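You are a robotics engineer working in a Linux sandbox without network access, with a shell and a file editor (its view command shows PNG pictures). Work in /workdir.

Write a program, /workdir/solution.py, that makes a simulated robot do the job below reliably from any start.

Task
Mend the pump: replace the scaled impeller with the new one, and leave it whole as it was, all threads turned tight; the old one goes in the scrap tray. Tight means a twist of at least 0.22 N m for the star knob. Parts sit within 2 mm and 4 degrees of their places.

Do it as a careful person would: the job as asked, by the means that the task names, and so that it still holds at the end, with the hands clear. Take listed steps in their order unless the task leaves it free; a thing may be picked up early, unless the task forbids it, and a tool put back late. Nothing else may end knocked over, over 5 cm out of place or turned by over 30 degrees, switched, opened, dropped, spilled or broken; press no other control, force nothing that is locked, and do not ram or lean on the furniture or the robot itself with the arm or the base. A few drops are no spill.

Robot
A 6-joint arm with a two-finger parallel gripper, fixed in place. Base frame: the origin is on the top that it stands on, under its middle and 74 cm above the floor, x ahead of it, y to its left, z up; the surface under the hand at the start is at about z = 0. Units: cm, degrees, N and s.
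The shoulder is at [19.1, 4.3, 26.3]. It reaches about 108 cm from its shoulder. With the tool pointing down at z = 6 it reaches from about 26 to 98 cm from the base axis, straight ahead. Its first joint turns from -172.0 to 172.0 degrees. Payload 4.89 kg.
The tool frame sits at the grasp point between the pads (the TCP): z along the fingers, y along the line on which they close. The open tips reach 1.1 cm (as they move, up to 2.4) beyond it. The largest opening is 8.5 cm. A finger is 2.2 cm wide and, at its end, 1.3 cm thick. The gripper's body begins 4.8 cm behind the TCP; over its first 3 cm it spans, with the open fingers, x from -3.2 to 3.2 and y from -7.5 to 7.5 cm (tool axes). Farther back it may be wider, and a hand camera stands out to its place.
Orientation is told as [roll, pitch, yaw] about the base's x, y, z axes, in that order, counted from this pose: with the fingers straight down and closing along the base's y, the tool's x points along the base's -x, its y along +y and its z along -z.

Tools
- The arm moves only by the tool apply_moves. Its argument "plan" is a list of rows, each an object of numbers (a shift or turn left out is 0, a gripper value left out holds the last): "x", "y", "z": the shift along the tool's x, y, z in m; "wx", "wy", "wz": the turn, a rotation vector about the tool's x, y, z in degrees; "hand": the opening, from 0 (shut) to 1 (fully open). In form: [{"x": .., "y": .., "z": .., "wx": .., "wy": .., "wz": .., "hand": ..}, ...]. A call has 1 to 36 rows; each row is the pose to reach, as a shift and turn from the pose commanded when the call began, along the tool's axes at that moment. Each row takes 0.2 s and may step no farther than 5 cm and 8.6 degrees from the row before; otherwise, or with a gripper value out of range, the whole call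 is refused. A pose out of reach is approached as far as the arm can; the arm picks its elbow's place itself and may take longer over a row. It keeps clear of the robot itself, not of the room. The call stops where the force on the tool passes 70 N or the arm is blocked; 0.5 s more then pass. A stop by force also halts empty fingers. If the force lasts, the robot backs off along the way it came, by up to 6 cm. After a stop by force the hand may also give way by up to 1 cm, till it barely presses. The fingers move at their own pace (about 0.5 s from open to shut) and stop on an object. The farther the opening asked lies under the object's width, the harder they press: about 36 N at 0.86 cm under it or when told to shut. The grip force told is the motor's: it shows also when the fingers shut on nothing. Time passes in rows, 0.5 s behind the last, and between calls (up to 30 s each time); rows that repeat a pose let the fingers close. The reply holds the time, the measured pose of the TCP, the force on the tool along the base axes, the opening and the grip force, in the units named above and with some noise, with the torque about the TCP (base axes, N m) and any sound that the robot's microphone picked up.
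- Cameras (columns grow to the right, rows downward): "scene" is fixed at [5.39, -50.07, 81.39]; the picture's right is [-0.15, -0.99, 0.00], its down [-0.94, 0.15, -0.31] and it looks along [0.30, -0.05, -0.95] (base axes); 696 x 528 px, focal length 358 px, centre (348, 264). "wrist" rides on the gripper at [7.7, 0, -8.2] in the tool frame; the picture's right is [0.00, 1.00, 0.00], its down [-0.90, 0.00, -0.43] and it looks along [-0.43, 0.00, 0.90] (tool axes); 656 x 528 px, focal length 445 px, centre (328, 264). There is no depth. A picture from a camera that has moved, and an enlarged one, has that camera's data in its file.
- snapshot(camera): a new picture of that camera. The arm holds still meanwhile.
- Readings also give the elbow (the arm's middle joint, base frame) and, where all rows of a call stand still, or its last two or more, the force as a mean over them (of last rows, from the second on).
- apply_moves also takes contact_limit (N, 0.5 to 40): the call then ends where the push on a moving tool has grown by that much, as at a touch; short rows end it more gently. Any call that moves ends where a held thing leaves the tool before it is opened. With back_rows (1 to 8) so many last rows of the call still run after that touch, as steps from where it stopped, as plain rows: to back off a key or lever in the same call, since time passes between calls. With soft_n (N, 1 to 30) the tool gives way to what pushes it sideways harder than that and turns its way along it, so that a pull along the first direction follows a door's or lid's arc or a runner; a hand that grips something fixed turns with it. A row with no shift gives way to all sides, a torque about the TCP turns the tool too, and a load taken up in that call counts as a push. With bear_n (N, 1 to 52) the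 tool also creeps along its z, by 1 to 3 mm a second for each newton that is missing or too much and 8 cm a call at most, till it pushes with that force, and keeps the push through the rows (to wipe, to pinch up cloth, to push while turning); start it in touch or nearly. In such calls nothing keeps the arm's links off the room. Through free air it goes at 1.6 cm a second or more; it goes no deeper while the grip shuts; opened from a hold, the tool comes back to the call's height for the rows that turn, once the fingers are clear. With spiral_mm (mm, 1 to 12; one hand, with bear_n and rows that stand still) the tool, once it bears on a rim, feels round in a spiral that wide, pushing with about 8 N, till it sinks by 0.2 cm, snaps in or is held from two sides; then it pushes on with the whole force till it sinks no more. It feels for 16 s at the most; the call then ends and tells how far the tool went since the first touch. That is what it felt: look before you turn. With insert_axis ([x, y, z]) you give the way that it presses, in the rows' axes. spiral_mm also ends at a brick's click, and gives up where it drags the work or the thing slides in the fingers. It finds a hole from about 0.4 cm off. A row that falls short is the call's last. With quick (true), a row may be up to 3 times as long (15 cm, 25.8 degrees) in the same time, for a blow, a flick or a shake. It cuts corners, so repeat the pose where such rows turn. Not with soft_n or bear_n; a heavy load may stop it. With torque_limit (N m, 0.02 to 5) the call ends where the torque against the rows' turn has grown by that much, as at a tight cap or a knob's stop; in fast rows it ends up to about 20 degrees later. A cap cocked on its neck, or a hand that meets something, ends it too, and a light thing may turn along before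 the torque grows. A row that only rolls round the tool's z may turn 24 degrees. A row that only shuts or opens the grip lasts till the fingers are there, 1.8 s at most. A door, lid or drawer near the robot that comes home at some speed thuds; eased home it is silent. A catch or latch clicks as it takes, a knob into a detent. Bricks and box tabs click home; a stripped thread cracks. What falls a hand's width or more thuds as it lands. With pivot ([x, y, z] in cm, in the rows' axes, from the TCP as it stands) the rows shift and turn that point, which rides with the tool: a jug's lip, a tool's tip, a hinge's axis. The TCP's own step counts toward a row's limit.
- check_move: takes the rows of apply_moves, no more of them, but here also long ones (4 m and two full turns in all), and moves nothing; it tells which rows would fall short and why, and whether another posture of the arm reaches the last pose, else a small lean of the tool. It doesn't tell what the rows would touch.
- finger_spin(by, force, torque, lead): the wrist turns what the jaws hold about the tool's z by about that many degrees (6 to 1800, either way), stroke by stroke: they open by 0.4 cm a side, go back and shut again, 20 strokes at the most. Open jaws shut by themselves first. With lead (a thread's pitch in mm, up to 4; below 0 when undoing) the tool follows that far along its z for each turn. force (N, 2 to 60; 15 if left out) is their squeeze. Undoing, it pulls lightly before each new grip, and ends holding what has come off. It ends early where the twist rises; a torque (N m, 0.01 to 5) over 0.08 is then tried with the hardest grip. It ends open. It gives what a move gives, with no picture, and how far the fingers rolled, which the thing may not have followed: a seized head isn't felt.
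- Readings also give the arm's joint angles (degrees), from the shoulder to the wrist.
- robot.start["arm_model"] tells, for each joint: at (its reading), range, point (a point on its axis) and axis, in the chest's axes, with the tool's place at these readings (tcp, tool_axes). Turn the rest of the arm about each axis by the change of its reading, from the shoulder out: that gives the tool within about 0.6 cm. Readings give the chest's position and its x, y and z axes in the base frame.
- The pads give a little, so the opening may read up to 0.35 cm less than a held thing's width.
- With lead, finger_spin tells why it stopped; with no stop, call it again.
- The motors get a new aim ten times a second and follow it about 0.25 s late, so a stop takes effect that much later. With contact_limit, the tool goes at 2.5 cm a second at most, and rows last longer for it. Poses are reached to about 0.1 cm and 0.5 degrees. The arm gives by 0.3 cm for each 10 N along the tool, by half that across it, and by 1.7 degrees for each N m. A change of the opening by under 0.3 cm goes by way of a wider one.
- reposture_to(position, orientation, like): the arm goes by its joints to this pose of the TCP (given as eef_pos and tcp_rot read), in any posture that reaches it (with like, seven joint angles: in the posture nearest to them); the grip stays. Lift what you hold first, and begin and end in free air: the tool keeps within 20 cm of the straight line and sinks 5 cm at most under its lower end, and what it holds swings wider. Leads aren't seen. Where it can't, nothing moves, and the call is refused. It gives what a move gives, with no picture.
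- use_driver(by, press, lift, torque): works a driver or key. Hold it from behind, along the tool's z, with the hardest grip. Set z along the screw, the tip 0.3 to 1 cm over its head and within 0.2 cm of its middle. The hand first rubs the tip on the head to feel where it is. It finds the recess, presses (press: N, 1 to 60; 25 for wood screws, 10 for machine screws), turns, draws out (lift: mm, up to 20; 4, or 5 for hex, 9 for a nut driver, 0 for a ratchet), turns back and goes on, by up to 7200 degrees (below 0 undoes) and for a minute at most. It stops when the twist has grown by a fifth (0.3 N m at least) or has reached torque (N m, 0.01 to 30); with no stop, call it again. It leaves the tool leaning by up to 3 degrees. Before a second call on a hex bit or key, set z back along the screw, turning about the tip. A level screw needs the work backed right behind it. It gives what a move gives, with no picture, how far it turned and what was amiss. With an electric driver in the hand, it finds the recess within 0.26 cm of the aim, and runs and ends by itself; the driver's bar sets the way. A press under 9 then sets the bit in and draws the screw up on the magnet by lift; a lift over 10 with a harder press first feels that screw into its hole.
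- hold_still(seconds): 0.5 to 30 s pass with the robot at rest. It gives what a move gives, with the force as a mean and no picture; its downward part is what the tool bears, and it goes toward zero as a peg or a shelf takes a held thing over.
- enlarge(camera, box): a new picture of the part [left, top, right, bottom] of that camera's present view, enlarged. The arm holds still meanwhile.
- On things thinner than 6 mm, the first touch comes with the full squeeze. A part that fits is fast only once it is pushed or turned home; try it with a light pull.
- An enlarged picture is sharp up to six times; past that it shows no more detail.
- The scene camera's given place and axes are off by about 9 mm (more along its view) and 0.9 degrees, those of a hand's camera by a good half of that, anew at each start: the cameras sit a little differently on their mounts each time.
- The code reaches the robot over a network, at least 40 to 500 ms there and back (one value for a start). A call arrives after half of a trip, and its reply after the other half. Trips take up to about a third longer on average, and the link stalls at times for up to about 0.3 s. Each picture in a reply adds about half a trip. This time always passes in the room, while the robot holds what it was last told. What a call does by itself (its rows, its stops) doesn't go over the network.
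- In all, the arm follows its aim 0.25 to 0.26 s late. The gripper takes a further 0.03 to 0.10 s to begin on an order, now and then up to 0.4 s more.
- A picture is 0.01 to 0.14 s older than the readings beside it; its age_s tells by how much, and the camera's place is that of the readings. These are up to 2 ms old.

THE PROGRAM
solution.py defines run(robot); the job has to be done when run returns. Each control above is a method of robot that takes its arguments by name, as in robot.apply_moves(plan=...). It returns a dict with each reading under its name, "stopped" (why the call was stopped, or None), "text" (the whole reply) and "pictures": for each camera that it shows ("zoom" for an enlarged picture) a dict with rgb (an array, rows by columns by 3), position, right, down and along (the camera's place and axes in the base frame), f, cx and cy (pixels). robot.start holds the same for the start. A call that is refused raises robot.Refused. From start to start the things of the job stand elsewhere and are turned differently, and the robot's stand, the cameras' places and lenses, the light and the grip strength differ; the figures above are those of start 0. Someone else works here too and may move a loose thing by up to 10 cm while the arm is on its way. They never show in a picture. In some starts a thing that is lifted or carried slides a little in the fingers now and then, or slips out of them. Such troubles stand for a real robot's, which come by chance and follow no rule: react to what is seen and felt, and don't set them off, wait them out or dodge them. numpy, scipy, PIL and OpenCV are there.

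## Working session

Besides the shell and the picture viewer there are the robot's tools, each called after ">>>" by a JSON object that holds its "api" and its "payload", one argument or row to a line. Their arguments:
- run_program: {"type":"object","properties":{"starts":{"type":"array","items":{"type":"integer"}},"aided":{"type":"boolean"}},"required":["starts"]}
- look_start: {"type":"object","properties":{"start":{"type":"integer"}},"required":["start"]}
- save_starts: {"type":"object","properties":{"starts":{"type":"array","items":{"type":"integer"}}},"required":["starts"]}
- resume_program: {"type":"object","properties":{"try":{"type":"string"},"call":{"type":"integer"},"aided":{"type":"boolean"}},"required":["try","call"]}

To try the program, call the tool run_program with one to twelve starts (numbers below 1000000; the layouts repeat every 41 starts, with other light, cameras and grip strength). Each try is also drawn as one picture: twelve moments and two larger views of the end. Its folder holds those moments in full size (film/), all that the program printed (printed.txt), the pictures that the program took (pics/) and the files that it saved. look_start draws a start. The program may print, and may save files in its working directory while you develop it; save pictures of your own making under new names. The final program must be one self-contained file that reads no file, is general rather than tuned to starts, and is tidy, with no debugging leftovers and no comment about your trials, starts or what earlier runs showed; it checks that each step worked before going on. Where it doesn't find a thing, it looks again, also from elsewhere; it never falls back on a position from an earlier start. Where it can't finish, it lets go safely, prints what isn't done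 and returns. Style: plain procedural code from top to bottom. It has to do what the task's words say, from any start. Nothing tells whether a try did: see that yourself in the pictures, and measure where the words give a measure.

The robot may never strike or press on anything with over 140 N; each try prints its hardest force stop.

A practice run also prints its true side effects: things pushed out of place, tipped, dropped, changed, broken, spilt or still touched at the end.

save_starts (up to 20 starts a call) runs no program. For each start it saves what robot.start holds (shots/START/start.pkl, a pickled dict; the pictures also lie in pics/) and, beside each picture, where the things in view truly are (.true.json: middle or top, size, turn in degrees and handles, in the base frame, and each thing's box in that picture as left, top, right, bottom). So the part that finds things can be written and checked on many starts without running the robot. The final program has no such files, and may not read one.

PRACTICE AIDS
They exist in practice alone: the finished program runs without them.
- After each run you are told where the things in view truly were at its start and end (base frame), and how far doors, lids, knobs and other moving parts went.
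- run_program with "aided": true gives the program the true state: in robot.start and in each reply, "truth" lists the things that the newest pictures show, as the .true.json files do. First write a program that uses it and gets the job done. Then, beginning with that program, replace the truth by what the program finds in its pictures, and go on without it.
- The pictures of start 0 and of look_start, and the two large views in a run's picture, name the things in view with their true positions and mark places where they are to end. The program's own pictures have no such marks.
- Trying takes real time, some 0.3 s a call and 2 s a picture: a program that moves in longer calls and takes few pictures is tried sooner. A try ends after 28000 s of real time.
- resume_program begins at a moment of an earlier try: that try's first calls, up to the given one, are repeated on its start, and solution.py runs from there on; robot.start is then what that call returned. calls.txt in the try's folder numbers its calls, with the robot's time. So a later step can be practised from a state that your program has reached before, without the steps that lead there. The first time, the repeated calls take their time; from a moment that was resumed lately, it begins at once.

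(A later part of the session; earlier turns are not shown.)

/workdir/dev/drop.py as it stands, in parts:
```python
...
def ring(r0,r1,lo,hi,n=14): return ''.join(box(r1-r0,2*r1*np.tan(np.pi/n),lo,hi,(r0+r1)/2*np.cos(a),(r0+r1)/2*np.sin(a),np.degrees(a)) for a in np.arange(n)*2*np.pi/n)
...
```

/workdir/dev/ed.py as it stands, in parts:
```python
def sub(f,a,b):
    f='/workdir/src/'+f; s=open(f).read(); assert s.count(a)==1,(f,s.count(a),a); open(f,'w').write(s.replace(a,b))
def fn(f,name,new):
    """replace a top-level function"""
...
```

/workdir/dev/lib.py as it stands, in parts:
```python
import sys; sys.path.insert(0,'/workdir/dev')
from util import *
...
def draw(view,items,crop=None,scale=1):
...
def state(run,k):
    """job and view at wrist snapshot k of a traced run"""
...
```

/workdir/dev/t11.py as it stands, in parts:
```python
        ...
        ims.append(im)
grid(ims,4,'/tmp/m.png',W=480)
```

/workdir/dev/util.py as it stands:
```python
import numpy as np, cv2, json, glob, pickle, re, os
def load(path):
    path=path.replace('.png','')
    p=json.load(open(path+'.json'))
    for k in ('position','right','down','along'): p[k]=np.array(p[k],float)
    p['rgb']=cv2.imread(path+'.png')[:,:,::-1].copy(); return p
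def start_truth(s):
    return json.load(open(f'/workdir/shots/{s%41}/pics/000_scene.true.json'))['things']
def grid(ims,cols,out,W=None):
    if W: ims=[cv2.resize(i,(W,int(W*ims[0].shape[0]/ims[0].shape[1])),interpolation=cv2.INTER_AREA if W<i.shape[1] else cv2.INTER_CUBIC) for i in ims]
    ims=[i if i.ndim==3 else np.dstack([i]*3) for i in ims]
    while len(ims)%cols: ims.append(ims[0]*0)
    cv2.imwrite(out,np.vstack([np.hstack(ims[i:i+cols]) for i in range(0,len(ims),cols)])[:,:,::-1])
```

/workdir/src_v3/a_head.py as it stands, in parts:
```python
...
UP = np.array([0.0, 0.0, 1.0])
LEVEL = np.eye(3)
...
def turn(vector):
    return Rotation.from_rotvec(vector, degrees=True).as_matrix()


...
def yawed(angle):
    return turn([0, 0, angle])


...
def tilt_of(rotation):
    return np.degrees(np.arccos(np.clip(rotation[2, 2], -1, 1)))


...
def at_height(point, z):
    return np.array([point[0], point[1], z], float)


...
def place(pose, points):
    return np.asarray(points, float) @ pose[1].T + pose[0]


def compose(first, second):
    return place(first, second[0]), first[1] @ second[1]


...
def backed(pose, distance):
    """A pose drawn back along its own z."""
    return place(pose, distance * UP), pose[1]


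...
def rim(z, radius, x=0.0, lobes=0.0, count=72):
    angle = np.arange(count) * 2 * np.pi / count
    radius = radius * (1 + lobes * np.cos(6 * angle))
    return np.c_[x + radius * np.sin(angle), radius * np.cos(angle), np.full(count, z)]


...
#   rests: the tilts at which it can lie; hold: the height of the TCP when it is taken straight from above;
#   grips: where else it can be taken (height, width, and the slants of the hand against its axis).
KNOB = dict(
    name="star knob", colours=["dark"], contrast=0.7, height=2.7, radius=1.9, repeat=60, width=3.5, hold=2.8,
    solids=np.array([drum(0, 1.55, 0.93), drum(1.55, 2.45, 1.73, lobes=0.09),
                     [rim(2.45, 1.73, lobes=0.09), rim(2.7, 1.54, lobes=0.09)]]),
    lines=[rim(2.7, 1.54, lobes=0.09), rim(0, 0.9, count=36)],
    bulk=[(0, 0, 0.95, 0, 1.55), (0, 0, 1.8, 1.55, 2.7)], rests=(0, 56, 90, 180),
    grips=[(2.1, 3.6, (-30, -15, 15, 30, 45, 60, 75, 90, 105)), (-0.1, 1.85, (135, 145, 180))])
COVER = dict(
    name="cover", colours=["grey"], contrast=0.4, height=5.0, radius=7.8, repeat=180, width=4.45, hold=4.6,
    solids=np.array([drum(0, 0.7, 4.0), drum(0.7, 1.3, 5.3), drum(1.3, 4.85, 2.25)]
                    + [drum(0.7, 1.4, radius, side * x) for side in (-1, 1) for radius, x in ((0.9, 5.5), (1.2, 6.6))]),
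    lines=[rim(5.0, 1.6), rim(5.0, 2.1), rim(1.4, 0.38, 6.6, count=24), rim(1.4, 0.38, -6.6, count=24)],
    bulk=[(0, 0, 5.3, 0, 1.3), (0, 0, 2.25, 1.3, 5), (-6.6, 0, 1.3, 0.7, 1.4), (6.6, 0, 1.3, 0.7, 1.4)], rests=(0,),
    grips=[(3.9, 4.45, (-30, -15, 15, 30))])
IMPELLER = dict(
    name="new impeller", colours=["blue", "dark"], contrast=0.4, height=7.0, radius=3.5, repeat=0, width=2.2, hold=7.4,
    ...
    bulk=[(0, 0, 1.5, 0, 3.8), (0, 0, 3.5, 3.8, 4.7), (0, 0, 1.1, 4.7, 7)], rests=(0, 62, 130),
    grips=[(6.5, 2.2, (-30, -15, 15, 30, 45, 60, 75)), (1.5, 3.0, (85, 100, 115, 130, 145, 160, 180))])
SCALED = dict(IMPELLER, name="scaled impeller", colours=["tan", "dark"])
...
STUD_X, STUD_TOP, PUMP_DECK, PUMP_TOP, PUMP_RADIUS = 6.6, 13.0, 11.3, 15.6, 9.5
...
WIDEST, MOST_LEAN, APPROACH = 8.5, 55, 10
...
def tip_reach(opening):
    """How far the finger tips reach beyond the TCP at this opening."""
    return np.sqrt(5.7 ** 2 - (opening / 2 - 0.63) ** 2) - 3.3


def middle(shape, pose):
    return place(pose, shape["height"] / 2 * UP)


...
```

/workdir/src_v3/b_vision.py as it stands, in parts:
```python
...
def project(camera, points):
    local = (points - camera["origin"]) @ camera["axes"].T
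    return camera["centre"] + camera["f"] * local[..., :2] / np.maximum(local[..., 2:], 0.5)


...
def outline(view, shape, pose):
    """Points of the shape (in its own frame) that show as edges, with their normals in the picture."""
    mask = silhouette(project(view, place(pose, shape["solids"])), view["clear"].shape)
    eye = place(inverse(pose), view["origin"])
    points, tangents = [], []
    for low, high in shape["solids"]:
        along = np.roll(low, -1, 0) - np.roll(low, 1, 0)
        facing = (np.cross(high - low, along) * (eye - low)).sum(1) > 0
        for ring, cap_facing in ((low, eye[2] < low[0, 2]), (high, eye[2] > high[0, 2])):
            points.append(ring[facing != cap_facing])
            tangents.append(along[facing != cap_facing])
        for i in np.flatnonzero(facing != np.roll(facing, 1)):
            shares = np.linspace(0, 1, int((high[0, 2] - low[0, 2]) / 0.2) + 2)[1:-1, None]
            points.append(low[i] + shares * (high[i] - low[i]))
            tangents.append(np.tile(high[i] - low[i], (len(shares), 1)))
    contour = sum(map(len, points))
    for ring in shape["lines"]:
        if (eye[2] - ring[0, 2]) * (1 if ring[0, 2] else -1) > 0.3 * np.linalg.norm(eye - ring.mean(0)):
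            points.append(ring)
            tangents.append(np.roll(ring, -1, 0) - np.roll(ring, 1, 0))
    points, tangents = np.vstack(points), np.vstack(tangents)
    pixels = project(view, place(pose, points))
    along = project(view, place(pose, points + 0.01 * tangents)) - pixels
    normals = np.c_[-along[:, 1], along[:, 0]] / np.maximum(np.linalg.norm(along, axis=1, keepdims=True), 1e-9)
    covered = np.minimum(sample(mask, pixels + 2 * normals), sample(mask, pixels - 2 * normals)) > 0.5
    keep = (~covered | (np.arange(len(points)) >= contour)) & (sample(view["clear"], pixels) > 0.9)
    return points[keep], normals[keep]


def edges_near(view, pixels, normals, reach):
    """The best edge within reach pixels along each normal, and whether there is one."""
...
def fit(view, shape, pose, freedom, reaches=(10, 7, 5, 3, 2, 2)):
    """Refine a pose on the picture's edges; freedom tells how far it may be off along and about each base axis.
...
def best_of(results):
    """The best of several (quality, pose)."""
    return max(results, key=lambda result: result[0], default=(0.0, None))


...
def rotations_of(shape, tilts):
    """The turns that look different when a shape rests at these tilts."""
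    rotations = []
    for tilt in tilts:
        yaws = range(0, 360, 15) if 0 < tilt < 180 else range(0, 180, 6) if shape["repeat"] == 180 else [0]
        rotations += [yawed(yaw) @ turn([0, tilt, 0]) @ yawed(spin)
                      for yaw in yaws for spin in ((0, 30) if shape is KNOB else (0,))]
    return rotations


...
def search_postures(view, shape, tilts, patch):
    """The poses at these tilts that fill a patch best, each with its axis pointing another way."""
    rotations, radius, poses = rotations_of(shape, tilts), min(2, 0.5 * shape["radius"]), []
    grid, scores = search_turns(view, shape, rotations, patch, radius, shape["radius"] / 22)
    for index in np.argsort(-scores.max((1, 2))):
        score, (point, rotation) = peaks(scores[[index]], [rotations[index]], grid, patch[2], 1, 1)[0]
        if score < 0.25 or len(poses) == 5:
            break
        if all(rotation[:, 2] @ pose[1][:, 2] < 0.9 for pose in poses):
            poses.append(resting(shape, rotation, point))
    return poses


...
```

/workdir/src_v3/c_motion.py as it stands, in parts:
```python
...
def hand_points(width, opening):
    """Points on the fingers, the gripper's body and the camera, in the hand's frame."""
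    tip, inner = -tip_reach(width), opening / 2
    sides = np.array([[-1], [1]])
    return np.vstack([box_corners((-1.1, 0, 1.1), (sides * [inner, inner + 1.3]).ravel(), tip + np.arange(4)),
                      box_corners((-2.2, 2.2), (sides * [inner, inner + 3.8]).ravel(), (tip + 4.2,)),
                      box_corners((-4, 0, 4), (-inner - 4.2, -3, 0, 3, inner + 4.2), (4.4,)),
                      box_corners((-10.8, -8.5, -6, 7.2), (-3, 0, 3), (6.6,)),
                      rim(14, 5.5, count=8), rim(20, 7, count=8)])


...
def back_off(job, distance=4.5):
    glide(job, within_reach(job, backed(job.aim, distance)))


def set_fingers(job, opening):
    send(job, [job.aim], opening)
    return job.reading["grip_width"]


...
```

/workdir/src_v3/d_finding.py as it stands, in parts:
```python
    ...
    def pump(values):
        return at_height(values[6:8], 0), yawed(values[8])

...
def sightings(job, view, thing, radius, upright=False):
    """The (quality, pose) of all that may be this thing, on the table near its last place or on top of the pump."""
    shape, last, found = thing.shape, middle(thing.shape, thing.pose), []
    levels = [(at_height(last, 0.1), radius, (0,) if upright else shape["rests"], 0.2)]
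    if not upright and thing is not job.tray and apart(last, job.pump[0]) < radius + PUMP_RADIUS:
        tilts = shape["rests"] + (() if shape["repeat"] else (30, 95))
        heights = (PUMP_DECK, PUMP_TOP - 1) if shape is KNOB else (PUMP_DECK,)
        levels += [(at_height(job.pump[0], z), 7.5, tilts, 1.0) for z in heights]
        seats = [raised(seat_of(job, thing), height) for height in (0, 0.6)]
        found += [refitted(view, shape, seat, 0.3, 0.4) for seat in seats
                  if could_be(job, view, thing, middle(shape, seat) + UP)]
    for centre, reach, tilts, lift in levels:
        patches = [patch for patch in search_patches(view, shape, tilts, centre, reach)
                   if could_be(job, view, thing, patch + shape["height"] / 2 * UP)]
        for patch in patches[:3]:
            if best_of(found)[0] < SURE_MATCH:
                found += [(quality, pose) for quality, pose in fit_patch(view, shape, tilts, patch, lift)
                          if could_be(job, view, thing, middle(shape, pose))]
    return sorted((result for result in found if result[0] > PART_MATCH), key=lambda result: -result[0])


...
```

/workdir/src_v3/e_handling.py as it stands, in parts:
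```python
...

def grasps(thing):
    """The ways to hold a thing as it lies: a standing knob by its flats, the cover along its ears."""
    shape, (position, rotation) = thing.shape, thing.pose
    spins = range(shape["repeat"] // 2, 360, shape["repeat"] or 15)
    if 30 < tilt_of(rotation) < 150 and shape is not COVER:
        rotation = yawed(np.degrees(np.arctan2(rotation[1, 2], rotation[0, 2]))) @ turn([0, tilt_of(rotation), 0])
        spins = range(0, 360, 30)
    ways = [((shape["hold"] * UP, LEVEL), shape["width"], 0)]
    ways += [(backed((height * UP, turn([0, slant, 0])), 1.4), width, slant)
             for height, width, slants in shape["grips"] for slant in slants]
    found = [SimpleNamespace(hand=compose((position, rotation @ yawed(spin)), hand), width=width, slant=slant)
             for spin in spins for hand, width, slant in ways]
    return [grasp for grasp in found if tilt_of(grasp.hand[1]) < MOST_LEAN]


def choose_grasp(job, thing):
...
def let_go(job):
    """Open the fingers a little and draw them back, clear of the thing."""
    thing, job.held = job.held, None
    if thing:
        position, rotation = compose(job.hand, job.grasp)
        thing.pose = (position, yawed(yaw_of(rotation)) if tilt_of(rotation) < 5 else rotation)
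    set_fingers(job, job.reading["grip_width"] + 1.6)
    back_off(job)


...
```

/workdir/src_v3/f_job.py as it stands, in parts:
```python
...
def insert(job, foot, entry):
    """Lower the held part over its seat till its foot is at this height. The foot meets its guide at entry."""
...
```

>>> {"api": "run_program", "payload": {
  "starts": [0,9,12,16,18,22,25,29,33,35,20,14],
  "aided": true
}}

```text
start 0: the program ran to its end; ended at 653 s after 157 calls; force stops 0; side effects: none; picture: runs/025_start0/film.png
truly, at the start (base frame, cm): new impeller middle [15.7, -74.1, 3.5], turned 5.0 degrees; pump cover middle [30.5, -65.0, 13.1], turned 90.0 degrees; star knob middle [30.5, -71.6, 13.4], turned 90.0 degrees; star knob middle [30.5, -58.4, 13.4], turned 90.0 degrees; scaled impeller middle [30.5, -65.0, 9.4], turned 90.0 degrees; pump scrap top [30.6, -47.4, 0.4], turned 173.0 degrees; scrap tray middle [30.6, -47.4, 1.8], turned 173.0 degrees
truly, at the end (base frame, cm): new impeller middle [13.5, -74.3, 3.5], turned 0.0 degrees; pump cover middle [15.2, -81.9, 3.3], turned 1.0 degrees; star knob middle [25.3, -82.4, 1.4], turned 83.0 degrees; star knob middle [16.5, -39.9, 1.4], turned 45.0 degrees; scaled impeller middle [30.5, -65.0, 9.4], turned 90.0 degrees; pump scrap top [30.6, -47.3, 0.4], turned 173.0 degrees; leaflet middle [-9.5, -57.5, 13.3], turned 89.0 degrees; scrap tray middle [30.6, -47.3, 1.8], turned 173.0 degrees
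0 [6.0, -43.3, 2.5] 0 ok; 1 [21.6, -93.5, 2.5] 0 ok; 2 [15.2, -81.9, 3.3] 132

start 9: the program ran to its end; ended at 1323 s after 277 calls; force stops 0; side effects: none; picture: runs/025_start9/film.png
truly, at the start (base frame, cm): new impeller middle [72.5, 7.7, 3.5], turned 144.0 degrees; pump cover middle [50.0, 20.5, 13.1], turned 180.0 degrees; star knob middle [56.6, 20.5, 13.3], turned 180.0 degrees; star knob middle [43.4, 20.5, 13.3], turned 180.0 degrees; pump scrap top [30.0, 23.1, 0.4], turned -147.0 degrees
truly, at the end (base frame, cm): new impeller middle [72.5, 7.7, 3.5], turned 144.0 degrees; pump cover middle [94.9, -17.4, 2.5], turned -116.0 degrees; star knob middle [86.8, 20.4, 1.4], turned -90.0 degrees; star knob middle [82.9, 12.3, 1.4], turned -90.0 degrees; scaled impeller middle [50.0, 20.5, 9.4], turned 180.0 degrees; pump scrap top [30.0, 23.1, 0.4], turned -147.0 degrees; leaflet middle [38.5, -6.7, 13.3], turned -175.0 degrees
0 [94.9, -17.4, 2.5] 0 FAILED the cover was not found

start 12: the program ran to its end; ended at 549 s after 91 calls; force stops 0; side effects: none; picture: runs/025_start12/film.png
truly, at the start (base frame, cm): new impeller middle [65.5, 18.3, 3.5], turned 148.0 degrees; pump cover middle [50.0, 25.5, 13.1], turned 180.0 degrees; star knob middle [56.6, 25.5, 13.3], turned 180.0 degrees; star knob middle [43.4, 25.5, 13.3], turned 180.0 degrees; scaled impeller middle [50.0, 25.5, 9.4], turned 180.0 degrees; pump scrap top [34.7, 27.5, 0.4], turned -170.0 degrees; scrap tray middle [34.7, 27.5, 1.8], turned -170.0 degrees
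truly, at the end (base frame, cm): new impeller middle [65.5, 18.3, 3.5], turned 148.0 degrees; pump cover middle [38.7, 24.8, 2.9], turned 68.0 degrees; star knob middle [66.0, 34.5, 1.4], turned -74.0 degrees; star knob middle [38.0, 12.5, 1.4], turned 135.0 degrees; scaled impeller middle [50.0, 25.5, 9.4], turned 180.0 degrees; pump scrap top [34.6, 27.4, 0.4], turned -170.0 degrees; scrap tray middle [34.6, 27.4, 1.8], turned -170.0 degrees; leaflet middle [64.0, -6.0, 13.3], turned -173.0 degrees
0 [38.7, 24.8, 2.9] 180

start 16: the program ran to its end; ended at 546 s after 90 calls; force stops 0; side effects: none; picture: runs/025_start16/film.png
truly, at the start (base frame, cm): new impeller middle [28.2, -77.8, 3.5], turned -82.0 degrees; pump cover middle [25.5, -60.0, 13.1], turned 90.0 degrees; star knob middle [25.5, -66.6, 13.4], turned 90.0 degrees; star knob middle [25.5, -53.4, 13.4], turned 90.0 degrees; scaled impeller middle [25.5, -60.0, 9.4], turned 90.0 degrees; pump scrap top [14.6, -44.1, 0.4], turned 121.0 degrees
truly, at the end (base frame, cm): new impeller middle [28.2, -77.8, 3.5], turned -82.0 degrees; pump cover middle [3.3, -79.1, 2.5], turned 27.0 degrees; star knob middle [7.4, -58.1, 1.4], turned 45.0 degrees; star knob middle [26.4, -33.9, 1.4], turned -180.0 degrees; scaled impeller middle [25.5, -60.0, 9.4], turned 90.0 degrees; pump scrap top [14.6, -44.1, 0.4], turned 121.0 degrees; leaflet middle [-13.7, -65.5, 13.3], turned 93.0 degrees; scrap tray middle [14.6, -44.1, 1.8], turned 121.0 degrees
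0 [3.3, -79.1, 2.5] 180

start 18: the program ran to its end; ended at 615 s after 143 calls; force stops 0; side effects: none; picture: runs/025_start18/film.png
truly, at the start (base frame, cm): new impeller middle [30.2, -54.9, 3.5], turned -115.0 degrees; pump cover middle [30.5, -40.0, 13.1], turned 90.0 degrees; star knob middle [30.5, -46.6, 13.4], turned 90.0 degrees; star knob middle [30.5, -33.4, 13.4], turned 90.0 degrees; scaled impeller middle [30.5, -40.0, 9.4], turned 90.0 degrees; pump scrap top [27.8, -20.6, 0.4], turned 64.0 degrees; scrap tray middle [27.8, -20.6, 1.8], turned 64.0 degrees
truly, at the end (base frame, cm): new impeller middle [30.2, -54.9, 3.5], turned -115.0 degrees; pump cover middle [15.6, -47.2, 3.3], turned 154.0 degrees; star knob middle [36.4, -63.0, 1.4], turned 75.0 degrees; scaled impeller middle [30.5, -40.0, 9.4], turned 90.0 degrees; pump scrap top [27.8, -20.6, 0.4], turned 64.0 degrees; leaflet middle [1.6, -43.4, 13.3], turned 78.0 degrees; scrap tray middle [27.8, -20.6, 1.8], turned 64.0 degrees
0 [30.5, -40.0, 13.1] 0 ok; 1 [15.6, -47.2, 3.3] 132

start 22: the program ran to its end; ended at 536 s after 92 calls; force stops 0; side effects: none; picture: runs/025_start22/film.png
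truly, at the start (base frame, cm): new impeller middle [80.4, 13.6, 3.5], turned -143.0 degrees; pump cover middle [55.0, 25.5, 13.1], turned -180.0 degrees; star knob middle [61.6, 25.5, 13.3], turned -180.0 degrees; star knob middle [48.4, 25.5, 13.3], turned -180.0 degrees; pump scrap top [34.2, 25.8, 0.4], turned 169.0 degrees; leaflet middle [64.6, -13.2, 13.3], turned -172.0 degrees
truly, at the end (base frame, cm): new impeller middle [80.4, 13.6, 3.5], turned -143.0 degrees; pump cover middle [66.8, 12.6, 2.5], turned -96.0 degrees; star knob middle [80.3, 4.3, 1.8], turned -176.0 degrees; star knob middle [72.9, 25.7, 1.4], turned -90.0 degrees; scaled impeller middle [55.0, 25.5, 9.4], turned -180.0 degrees; pump scrap top [34.2, 25.8, 0.4], turned 169.0 degrees; leaflet middle [64.6, -13.2, 13.3], turned -172.0 degrees; scrap tray middle [34.2, 25.8, 1.8], turned 169.0 degrees
0 [66.8, 12.6, 2.5] 180

start 25: the program ran to its end; ended at 546 s after 92 calls; force stops 0; side effects: none; picture: runs/025_start25/film.png
truly, at the start (base frame, cm): new impeller middle [54.8, 33.8, 3.5], turned 29.0 degrees; pump cover middle [40.0, 30.5, 13.1], turned -180.0 degrees; star knob middle [46.6, 30.5, 13.3], turned -180.0 degrees; star knob middle [33.4, 30.5, 13.3], turned -180.0 degrees; scaled impeller middle [40.0, 30.5, 9.4], turned 180.0 degrees; pump scrap top [20.6, 31.5, 0.4], turned 121.0 degrees; leaflet middle [46.6, -4.5, 13.3], turned -165.0 degrees
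truly, at the end (base frame, cm): new impeller middle [54.8, 33.8, 3.5], turned 29.0 degrees; pump cover middle [39.9, 28.5, 14.5], turned -174.0 degrees; star knob middle [82.1, 23.6, 1.4], turned 150.0 degrees; star knob middle [82.0, 32.7, 1.4], turned 105.0 degrees; scaled impeller middle [40.0, 30.5, 9.4], turned 180.0 degrees; pump scrap top [20.6, 31.5, 0.4], turned 121.0 degrees; scrap tray middle [20.6, 31.5, 1.8], turned 121.0 degrees; leaflet middle [46.6, -4.5, 13.3], turned -165.0 degrees
0 [39.9, 28.5, 14.5] 13

start 29: the program ran to its end; ended at 540 s after 90 calls; force stops 0; side effects: none; picture: runs/025_start29/film.png
truly, at the start (base frame, cm): new impeller middle [53.4, -53.6, 3.5], turned -103.0 degrees; pump cover middle [39.2, -45.6, 13.1], turned 135.0 degrees; star knob middle [43.9, -50.3, 13.3], turned 135.0 degrees; star knob middle [34.6, -40.9, 13.3], turned 135.0 degrees; scaled impeller middle [39.2, -45.6, 9.4], turned 135.0 degrees; pump scrap top [15.1, -35.6, 0.4], turned 113.0 degrees; scrap tray middle [15.1, -35.6, 1.8], turned 113.0 degrees
truly, at the end (base frame, cm): new impeller middle [53.4, -53.6, 3.5], turned -103.0 degrees; pump cover middle [16.0, -45.3, 2.5], turned 12.0 degrees; star knob middle [21.3, -50.7, 1.4], turned -120.0 degrees; star knob middle [30.4, -29.8, 1.4], turned -105.0 degrees; scaled impeller middle [39.2, -45.6, 9.4], turned 135.0 degrees; pump scrap top [14.6, -35.2, 0.4], turned 110.0 degrees; scrap tray middle [14.6, -35.2, 1.8], turned 110.0 degrees; leaflet middle [25.4, -76.9, 13.3], turned 150.0 degrees
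0 [16.0, -45.3, 2.5] 180

start 33: the program ran to its end; ended at 549 s after 90 calls; force stops 0; side effects: none; picture: runs/025_start33/film.png
truly, at the start (base frame, cm): new impeller middle [80.6, -43.8, 3.5], turned 7.0 degrees; pump cover middle [60.5, -24.4, 13.1], turned 135.0 degrees; star knob middle [65.1, -29.0, 13.3], turned 135.0 degrees; star knob middle [55.8, -19.7, 13.3], turned 135.0 degrees; pump scrap top [42.2, -12.7, 0.4], turned -42.0 degrees; leaflet middle [44.4, -58.2, 13.3], turned 122.0 degrees
truly, at the end (base frame, cm): new impeller middle [80.6, -43.8, 3.5], turned 7.0 degrees; pump cover middle [61.2, -43.5, 3.2], turned -162.0 degrees; star knob middle [75.6, -34.3, 1.4], turned -135.0 degrees; star knob middle [31.7, -24.4, 1.4], turned 75.0 degrees; scaled impeller middle [60.5, -24.4, 9.4], turned 135.0 degrees; pump scrap top [42.2, -12.7, 0.4], turned -42.0 degrees; leaflet middle [44.3, -58.3, 13.3], turned 122.0 degrees; scrap tray middle [42.2, -12.7, 1.8], turned -42.0 degrees
0 [61.2, -43.5, 3.2] 132

start 35: the program ran to its end; ended at 554 s after 92 calls; force stops 0; side effects: none; picture: runs/025_start35/film.png
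truly, at the start (base frame, cm): new impeller middle [64.1, 20.7, 3.5], turned -117.0 degrees; pump cover middle [45.0, 20.5, 13.1], turned 180.0 degrees; star knob middle [51.6, 20.5, 13.3], turned 180.0 degrees; star knob middle [38.4, 20.5, 13.3], turned 180.0 degrees; scaled impeller middle [45.0, 20.5, 9.4], turned 180.0 degrees; pump scrap top [26.0, 23.8, 0.4], turned -55.0 degrees
truly, at the end (base frame, cm): new impeller middle [64.1, 20.7, 3.5], turned -117.0 degrees; pump cover middle [53.1, 5.7, 3.3], turned -164.0 degrees; star knob middle [73.1, 26.5, 1.4], turned -90.0 degrees; star knob middle [85.1, 22.6, 1.4], turned 90.0 degrees; scaled impeller middle [45.0, 20.5, 9.4], turned 180.0 degrees; pump scrap top [26.0, 23.8, 0.4], turned -55.0 degrees; leaflet middle [50.4, -8.1, 13.3], turned 167.0 degrees; scrap tray middle [26.0, 23.8, 1.8], turned -55.0 degrees
0 [53.1, 5.7, 3.3] 136

start 20: the program ran to its end; ended at 566 s after 91 calls; force stops 0; side effects: none; picture: runs/025_start20/film.png
truly, at the start (base frame, cm): new impeller middle [13.7, -76.2, 3.5], turned -39.0 degrees; pump cover middle [30.4, -65.0, 13.1], turned 90.0 degrees; star knob middle [30.4, -71.6, 13.4], turned 90.0 degrees; star knob middle [30.4, -58.4, 13.4], turned 90.0 degrees; scaled impeller middle [30.4, -65.0, 9.4], turned 90.0 degrees; pump scrap top [23.7, -45.9, 0.4], turned -97.0 degrees; rubber gasket middle [33.3, 13.0, 1.9], turned 90.0 degrees; gasket rest middle [33.3, 13.0, 0.9], turned 90.0 degrees
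truly, at the end (base frame, cm): new impeller middle [13.7, -76.2, 3.5], turned -39.0 degrees; pump cover middle [12.5, -47.8, 3.7], turned 91.0 degrees; star knob middle [24.4, -82.0, 1.4], turned -180.0 degrees; star knob middle [13.3, -59.0, 1.4], turned 165.0 degrees; scaled impeller middle [30.4, -65.0, 9.4], turned 90.0 degrees; pump scrap top [23.8, -45.9, 0.4], turned -97.0 degrees; scrap tray middle [23.8, -45.9, 1.8], turned -97.0 degrees; leaflet middle [-9.5, -59.9, 13.3], turned 84.0 degrees
0 [12.5, -47.8, 3.7] 20

start 14: the program ran to its end; ended at 525 s after 92 calls; force stops 0; side effects: none; picture: runs/025_start14/film.png
truly, at the start (base frame, cm): new impeller middle [50.0, 16.1, 3.5], turned -175.0 degrees; pump cover middle [50.0, 30.5, 13.1], turned -180.0 degrees; star knob middle [56.6, 30.5, 13.3], turned -180.0 degrees; star knob middle [43.4, 30.5, 13.3], turned -180.0 degrees; scaled impeller middle [50.0, 30.5, 9.4], turned 180.0 degrees; pump scrap top [35.0, 20.4, 0.4], turned -173.0 degrees; leaflet middle [56.2, -7.3, 13.3], turned -177.0 degrees
truly, at the end (base frame, cm): new impeller middle [50.0, 16.1, 3.5], turned -175.0 degrees; pump cover middle [33.7, 22.9, 3.6], turned -92.0 degrees; star knob middle [85.0, 19.7, 1.4], turned -90.0 degrees; star knob middle [84.0, 31.5, 1.4], turned 150.0 degrees; scaled impeller middle [50.0, 30.5, 9.4], turned 180.0 degrees; pump scrap top [34.8, 21.1, 0.4], turned -172.0 degrees; scrap tray middle [34.8, 21.1, 1.8], turned -172.0 degrees; leaflet middle [56.2, -7.3, 13.3], turned -177.0 degrees
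0 [33.7, 22.9, 3.6] 132
```

```bash
cd /workdir; mkdir -p keep; cat > /tmp/a.py <<'E'
import sys; sys.path.insert(0,'/workdir/dev')
from lib import *
ims=[]
for s in (0,12,16,18,22,25,29,33,35,20,14):
    run=f'025_start{s}'; n=len(glob.glob(f'/workdir/runs/{run}/st/*.pkl'))
    job,view=state(run,n-1)
    t=[t for t in job.truth if 'cover' in t['name']]
    c=project(view,np.array([t[0]['centre']],float))[0] if t else np.array([328,264])
    im=cv2.getRectSubPix(view['picture']['rgb'],(400,400),(float(round(c[0])),float(round(c[1])))); cv2.putText(im,f'{s} t{t[0]["tilt"] if t else ""}',(5,20),0,0.7,(255,255,0),2); ims.append(im)
grid(ims,4,'/tmp/m.png')
E
python /tmp/a.py
```

```text
(no output)
```

View /tmp/m.png

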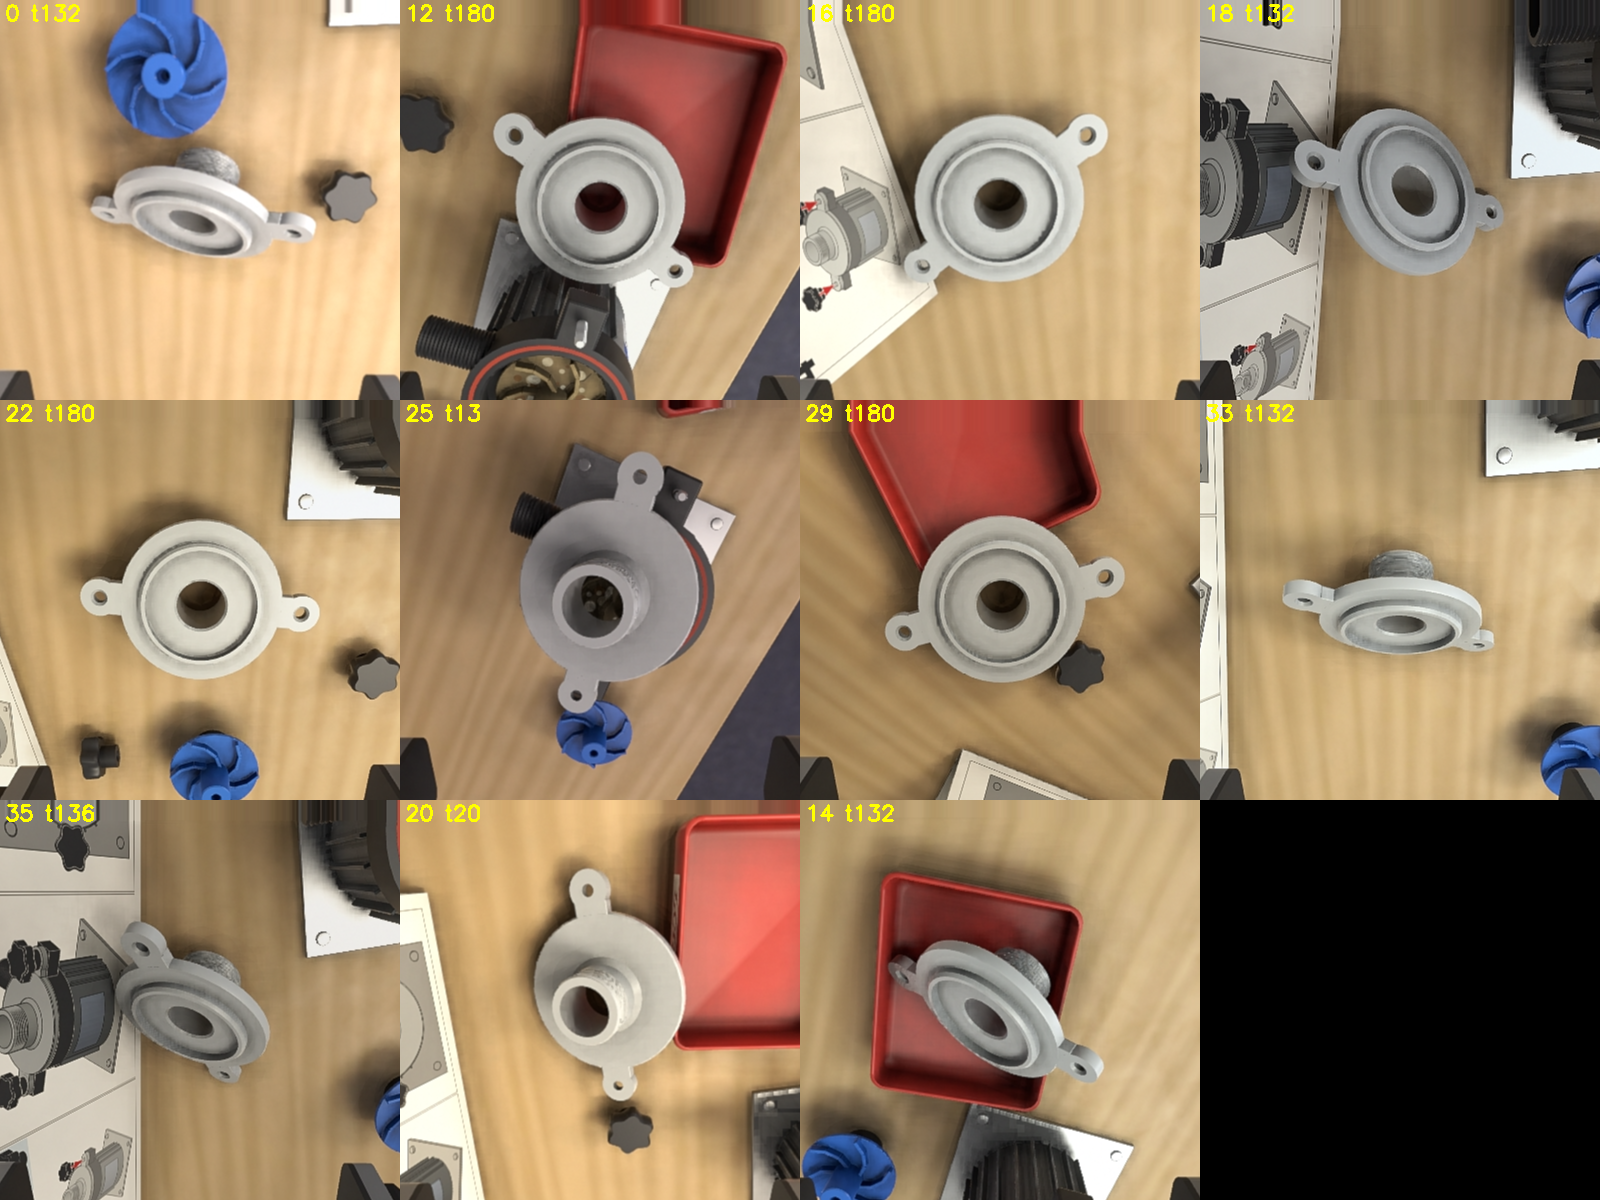

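```bash
cd /workdir; cat > /tmp/a.py <<'E'
import sys; sys.path.insert(0,'/workdir/dev')
from lib import *
# radial profile of the underside, from the upside-down cases
for s in (16,22,29):
    run=f'025_start{s}'; n=len(glob.glob(f'/workdir/runs/{run}/st/*.pkl'))
    for k in (n-1,):
        job,view=state(run,k)
        t=[t for t in job.truth if 'cover' in t['name']][0]
        q,pose=best_of(fit(view,COVER,(np.array([*t['centre'][:2],5.0]),yawed(y)@turn([0,180,0])),(1,1,0.05,0.1,0.1,20)) for y in range(0,180,20))
        print(s,q,pose[0],t['centre'])
        for z,r in ((0,4.0),(0,3.6),(0.7,1.6),(0.7,3.6),(0.7,4.0)):
            P=rim(z,r); u=project(view,place(pose,P)); v=project(view,place(pose,rim(z,r+0.1)))-u; sc=np.linalg.norm(v,axis=1); nn=v/sc[:,None]
            e,f=edges_near(view,u,nn,3); d=((e-u)*nn).sum(1)/sc*0.1
            print('  ',z,r,'%.2f'%f.mean(),np.round(r+d[::6],2))
job,view=state('025_start33',len(glob.glob('/workdir/runs/025_start33/st/*.pkl'))-1)
t=[t for t in job.truth if 'cover' in t['name']][0]; print(t)
E
python /tmp/a.py
```

```text
16 0.44549763033175355 [  3.28 -79.     5.  ] [3.3, -79.1, 2.5]
   0 4.0 1.00 [3.86 4.03 3.86 3.85 3.84 3.85 3.85 3.96 4.   4.02 4.04 4.05]
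   0 3.6 1.00 [3.59 3.57 3.57 3.58 3.57 3.57 3.55 3.55 3.57 3.59 3.59 3.6 ]
   0.7 1.6 1.00 [1.58 1.57 1.57 1.56 1.54 1.56 1.55 1.57 1.59 1.57 1.58 1.6 ]
   0.7 3.6 1.00 [3.51 3.58 3.68 3.77 3.62 3.65 3.81 3.74 3.66 3.57 3.52 3.51]
   0.7 4.0 1.00 [3.95 4.04 3.95 4.04 3.83 3.86 3.81 4.15 4.09 4.03 3.98 4.03]
22 0.8301886792452831 [66.76 12.67  5.01] [66.8, 12.6, 2.5]
   0 4.0 1.00 [4.06 3.88 3.87 3.87 3.84 3.82 3.84 3.85 3.84 3.99 3.86 3.88]
   0 3.6 1.00 [3.61 3.62 3.6  3.6  3.57 3.56 3.55 3.55 3.55 3.57 3.6  3.62]
   0.7 1.6 1.00 [1.61 1.61 1.59 1.59 1.55 1.54 1.53 1.54 1.55 1.74 1.59 1.6 ]
   0.7 3.6 1.00 [3.51 3.52 3.57 3.63 3.73 3.62 3.63 3.62 3.77 3.7  3.6  3.55]
   0.7 4.0 1.00 [3.96 3.97 4.03 3.92 4.01 3.81 3.84 3.82 4.15 3.99 3.88 4.06]
29 0.46153846153846156 [ 16.1 -45.3   5. ] [16.0, -45.3, 2.5]
   0 4.0 1.00 [3.85 3.86 3.85 3.86 3.97 4.01 4.04 4.03 4.02 3.86 3.87 3.87]
   0 3.6 1.00 [3.6  3.59 3.58 3.57 3.57 3.58 3.58 3.58 3.59 3.6  3.56 3.6 ]
   0.7 1.6 1.00 [1.57 1.56 1.57 1.57 1.59 1.73 1.58 1.59 1.58 1.59 1.6  1.58]
   0.7 3.6 1.00 [3.82 3.64 3.63 3.77 3.69 3.59 3.53 3.5  3.51 3.57 3.64 3.76]
   0.7 4.0 1.00 [4.09 3.86 3.84 4.06 4.12 4.04 4.01 3.95 3.96 3.84 3.92 4.02]
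{'name': 'pump cover', 'centre': [61.2, -43.5, 3.2], 'size': [15.6, 10.6, 5.0], 'yaw': -162.0, 'tilt': 132, 'foot_top_z': [-4.8, 11.3]}
```

```bash
cd /workdir; cat > /tmp/e.py <<'E'
import sys; sys.path.insert(0,'/workdir/dev')
from ed import *
sub('a_head.py','''#   grips: where else it can be taken (height, width, and the slants of the hand against its axis).''',
'''#   grips: where else it can be taken (height, how far that lies beyond the TCP, width, slants against its axis).''')
sub('a_head.py','grips=[(2.1, 3.6, (-30, -15, 15, 30, 45, 60, 75, 90, 105)), (-0.1, 1.85, (135, 145, 180))])','grips=[(2.1, 1.4, 3.6, (-30, -15, 15, 30, 45, 60, 75, 90, 105)), (-0.1, 1.4, 1.85, (135, 145, 180))])')
sub('a_head.py','grips=[(6.5, 2.2, (-30, -15, 15, 30, 45, 60, 75)), (1.5, 3.0, (85, 100, 115, 130, 145, 160, 180))])','grips=[(6.5, 1.4, 2.2, (-30, -15, 15, 30, 45, 60, 75)), (1.5, 1.4, 3.0, (85, 100, 115, 130, 145, 160, 180))])')
sub('a_head.py','''    lines=[rim(5.0, 1.6), rim(5.0, 2.1), rim(1.4, 0.38, 6.6, count=24), rim(1.4, 0.38, -6.6, count=24)],
    bulk=[(0, 0, 5.3, 0, 1.3), (0, 0, 2.25, 1.3, 5), (-6.6, 0, 1.3, 0.7, 1.4), (6.6, 0, 1.3, 0.7, 1.4)], rests=(0,),
    grips=[(3.9, 4.45, (-30, -15, 15, 30))])
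''','''    lines=[rim(5.0, 1.6), rim(5.0, 2.1), rim(0, 3.58), rim(0.7, 1.58)]
    + [rim(z, 0.38, x, count=24) for z in (0.7, 1.4) for x in (-6.6, 6.6)],
    bulk=[(0, 0, 4.0, 0, 0.7), (0, 0, 5.3, 0.7, 1.3), (0, 0, 2.25, 1.3, 5)]
    + [(x, 0, 1.3, 0.7, 1.4) for x in (-6.6, 6.6)], rests=(0, 20, 65, 132, 180),
    grips=[(3.9, 1.4, 4.45, (-80, -60, -45, -30, -15, 15, 30, 45, 60, 80)), (0.7, 1.4, 8.0, (180,)),
           (-0.3, 0.5, 8.0, (-145, 145)), (-0.95, 0.05, 8.0, (-128, 128)), (-1.9, -1.0, 8.0, (-115, 115))])
''')
sub('b_vision.py','(1 if ring[0, 2] else -1)','(1 if ring[0, 2] > 1 else -1)')
sub('b_vision.py','''        rotations += [yawed(yaw) @ turn([0, tilt, 0]) @ yawed(spin)
                      for yaw in yaws for spin in ((0, 30) if shape is KNOB else (0,))]
''','''        spins = range(0, max(shape["repeat"], 1), 30) if shape is KNOB or 0 < tilt < 180 else [0]
        rotations += [yawed(yaw) @ turn([0, tilt, 0]) @ yawed(spin) for yaw in yaws for spin in spins]
''')
E
python /tmp/e.py
python - <<'E'
import numpy as np
# depth/height that put the finger tip's corner at x=0, z=0.6 of the cover
tip=np.sqrt(5.7**2-(4-0.63)**2)-3.3
for s in (115,128,145):
    h=np.array([np.sin(np.radians(s)),np.cos(np.radians(s))]); x=np.array([h[1],-h[0]])
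    tcp=np.array([0,0.6])+1.1*x+tip*h
    depth=tcp[0]/h[0]; print(s,tcp,'height %.2f depth %.2f'%(tcp[1]-depth*h[1],depth))
E
```

```text
115 [ 0.71066923 -0.94510621] height -0.61 depth 0.78
128 [ 0.34488155 -1.06537103] height -0.80 depth 0.44
145 [-0.1570955  -1.09343585] height -1.32 depth -0.27
```

```bash
cd /workdir; cat > /tmp/e.py <<'E'
import sys; sys.path.insert(0,'/workdir/dev')
from ed import *
sub('a_head.py','''60, 80)), (0.7, 1.4, 8.0, (180,)),
           (-0.3, 0.5, 8.0, (-145, 145)), (-0.95, 0.05, 8.0, (-128, 128)), (-1.9, -1.0, 8.0, (-115, 115))])
''','''60, 80)),
           (-0.78, 0.47, 8.0, (-128, -115, 115, 128)), (0.7, 1.4, 8.0, (180,))])
''')
fn('e_handling.py','grasps','''
def grasps(thing):
    """The ways to hold a thing as it lies: a standing knob by its flats, a standing cover along its ears."""
    shape, (position, rotation) = thing.shape, thing.pose
    tilt = tilt_of(rotation)
    if 30 < tilt < 150:
        rotation = yawed(np.degrees(np.arctan2(rotation[1, 2], rotation[0, 2]))) @ turn([0, tilt, 0])
    spins = range(0, 360, 30) if tilt > 10 else range(shape["repeat"] // 2, 360, shape["repeat"] or 15)
    ways = [((shape["hold"] * UP, LEVEL), shape["width"], 0)]
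    ways += [(backed((height * UP, turn([0, slant, 0])), depth), width, slant)
             for height, depth, width, slants in shape["grips"] for slant in slants]
    found = [SimpleNamespace(hand=compose((position, rotation @ yawed(spin)), hand), width=width, slant=slant)
             for spin in spins for hand, width, slant in ways]
    return [grasp for grasp in found if tilt_of(grasp.hand[1]) < MOST_LEAN]
''')
sub('e_handling.py','''    spins = range(0, 360, 30) if tilt > 10 else range(shape["repeat"] // 2, 360, shape["repeat"] or 15)
''','''        spins = range(0, 360, 30)
    elif shape is COVER and tilt > 10:
        spins = range(0, 360, 30)
''')
sub('e_handling.py','''    tilt = tilt_of(rotation)
    if 30''','''    tilt, spins = tilt_of(rotation), range(shape["repeat"] // 2, 360, shape["repeat"] or 15)
    if 30''')
sub('e_handling.py','''        spins = range(0, 360, 30)
    elif shape is COVER and tilt > 10:
''','''    if 30 < tilt < 150 or shape is COVER and tilt > 10:
''')
sub('c_motion.py','tip, inner = -tip_reach(width), opening / 2\n    sides','tip, inner = -tip_reach(width), min(opening, WIDEST) / 2\n    sides')
sub('e_handling.py','''    set_fingers(job, job.reading["grip_width"] + 1.6)
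    back_off(job)
''','''    set_fingers(job, job.reading["grip_width"] + 1.6)
    back_off(job, 4.5 + tilt_of(job.aim[1]) / 10)
''')
sub('d_finding.py','''    levels = [(at_height(last, 0.1), radius, (0,) if upright else shape["rests"], 0.2)]
''','''    levels = [(at_height(last, 0.1), radius, (0,) if upright else shape["rests"], 1.0 if shape is COVER else 0.2)]
''')
sub('d_finding.py','''        heights = (PUMP_DECK, PUMP_TOP - 1) if shape is KNOB else (PUMP_DECK,)
        levels += [(at_height(job.pump[0], z), 7.5, tilts, 1.0) for z in heights]
''','''        heights = (PUMP_DECK, PUMP_TOP - 1) if shape is KNOB else (PUMP_DECK - 1.5 * (shape is COVER),)
        levels += [(at_height(job.pump[0], z), 7.5, tilts, 1.0) for z in heights]
''')
sub('b_vision.py','min(2, 0.5 * shape["radius"]), []','min(3, 0.5 * shape["radius"]), []')
E
python /tmp/e.py; cat > dev/c1.py <<'E'
"""cover search on the dropped cases: c1.py run-prefix [starts]"""
import sys,time; sys.path.insert(0,'/workdir/dev')
from lib import *
from multiprocessing import Pool
cv2.setNumThreads(1)
def one(a):
    run,k,close=a
    job,view=state(run,k)
    t=[t for t in job.truth or [] if 'cover' in t['name']]
    if not t: return '-',None
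    t=t[0]; c=np.array(t['centre'],float)
    job.cover.lost=True
    job.cover.pose=(c-[0,0,2.5],LEVEL) if close else (job.hand[0],LEVEL)
    t0=time.time(); r=sightings(job,view,job.cover,5 if close else job.hand[0][2]); dt=time.time()-t0
    ok=lambda p: np.linalg.norm(middle(COVER,p)-c)<1.5 and abs(tilt_of(p[1])-t['tilt'])<8
    good=[q for q,p in r if ok(p)]; bad=[q for q,p in r if not ok(p)]
    s='%.2f/%.2f'%(max(good,default=0),max(bad,default=0))
    if r and ok(r[0][1]): s+='(%.1f,%.0f)'%(np.linalg.norm(middle(COVER,r[0][1])-c),tilt_of(r[0][1][1])-t['tilt'])
    else: s+='!!'
    im=draw(view,[(COVER,r[0][1])] if r else []); u=project(view,c[None])[0]
    return s+' %.0fs'%dt, cv2.getRectSubPix(im,(320,320),(float(round(u[0])),float(round(u[1]))))
if __name__=='__main__':
    ims=[]
    with Pool(2) as P:
        for s in sys.argv[2:] or (0,12,16,18,22,25,29,33,35,20,14):
            run=f'{sys.argv[1]}_start{s}'; n=len(glob.glob(f'/workdir/runs/{run}/st/*.pkl'))
            res=P.map(one,[(run,k,k>n-3) for k in range(n-5,n+1)],1)
            print(s,' | '.join(r[0] for r in res),flush=True)
            ims+=[r[1] if r[1] is not None else np.zeros((320,320,3),np.uint8) for r in res]
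    pickle.dump(ims,open('/tmp/c1.pkl','wb'))
E
time python dev/c1.py 025
```

```text
0 0.00/0.00!! 11s | 0.00/0.00!! 9s | 0.85/0.00(0.1,0) 6s | 0.73/0.00(0.1,-0) 4s | 0.71/0.00(0.1,-0) 4s | 0.85/0.00(0.1,-0) 4s
12 0.82/0.00(0.2,-1) 4s | 0.85/0.53(0.1,-1) 4s | 0.83/0.52(0.0,-1) 5s | 0.83/0.00(0.0,-1) 5s | 0.89/0.00(0.0,-0) 5s | 0.86/0.00(0.1,-0) 6s
16 0.00/0.00!! 6s | 0.00/0.00!! 6s | 0.92/0.57(0.2,-1) 7s | 0.85/0.00(0.2,-1) 5s | 0.82/0.00(0.1,-0) 5s | 0.89/0.00(0.2,-0) 5s
18 0.86/0.52(0.1,-0) 6s | 0.89/0.00(0.1,0) 6s | 0.89/0.59(0.1,0) 6s | 0.75/0.00(0.1,-0) 5s | 0.86/0.00(0.2,0) 5s | 0.81/0.00(0.1,0) 5s
22 0.89/0.56(0.1,-1) 6s | 0.88/0.55(0.1,-1) 6s | 0.86/0.56(0.1,-1) 7s | 0.85/0.00(0.1,-1) 6s | 0.87/0.00(0.1,-1) 5s | 0.87/0.00(0.1,-1) 5s
25 0.00/0.63!! 17s | 0.68/0.63(0.3,2) 22s | 0.59/0.62!! 21s | 0.00/0.61!! 11s | 0.00/0.63!! 11s | 0.00/0.61!! 10s
29 0.00/0.60!! 10s | 0.88/0.53(0.1,-1) 6s | 0.90/0.57(0.1,-0) 6s | 0.86/0.00(0.1,-1) 5s | 0.91/0.00(0.1,-0) 5s | 0.89/0.00(0.1,-0) 5s
33 0.86/0.00(0.1,-0) 6s | 0.88/0.53(0.1,-0) 6s | 0.89/0.62(0.1,0) 6s | 0.85/0.00(0.1,-0) 5s | 0.73/0.00(0.1,-0) 5s | 0.66/0.00(0.1,-0) 5s
35 0.69/0.00(0.2,-1) 16s | 0.85/0.58(0.1,0) 6s | 0.85/0.55(0.1,1) 6s | 0.87/0.00(0.2,1) 5s | 0.00/0.00!! 5s | 0.77/0.00(0.1,0) 5s
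20 0.88/0.52(0.2,1) 6s | 0.00/0.65!! 16s | 0.87/0.59(0.1,0) 6s | 0.59/0.66!! 5s | 0.90/0.65(0.1,1) 5s | 0.87/0.00(0.2,0) 5s
14 0.77/0.51(0.1,-0) 6s | 0.81/0.52(0.1,-0) 7s | 0.77/0.00(0.2,0) 6s | 0.65/0.00(0.1,-0) 5s | 0.64/0.00(0.2,-1) 5s | 0.68/0.00(0.1,-0) 5s
real	3m59.920s
user	7m27.541s
sys	0m2.727s
```

```bash
cd /workdir; python - <<'E'
import sys; sys.path.insert(0,'/workdir/dev')
from util import *
ims=pickle.load(open('/tmp/c1.pkl','rb'))
grid(ims[30:36]+ims[54:60]+ims[48:54],6,'/tmp/m.png')
E
```

```text
(no output)
```

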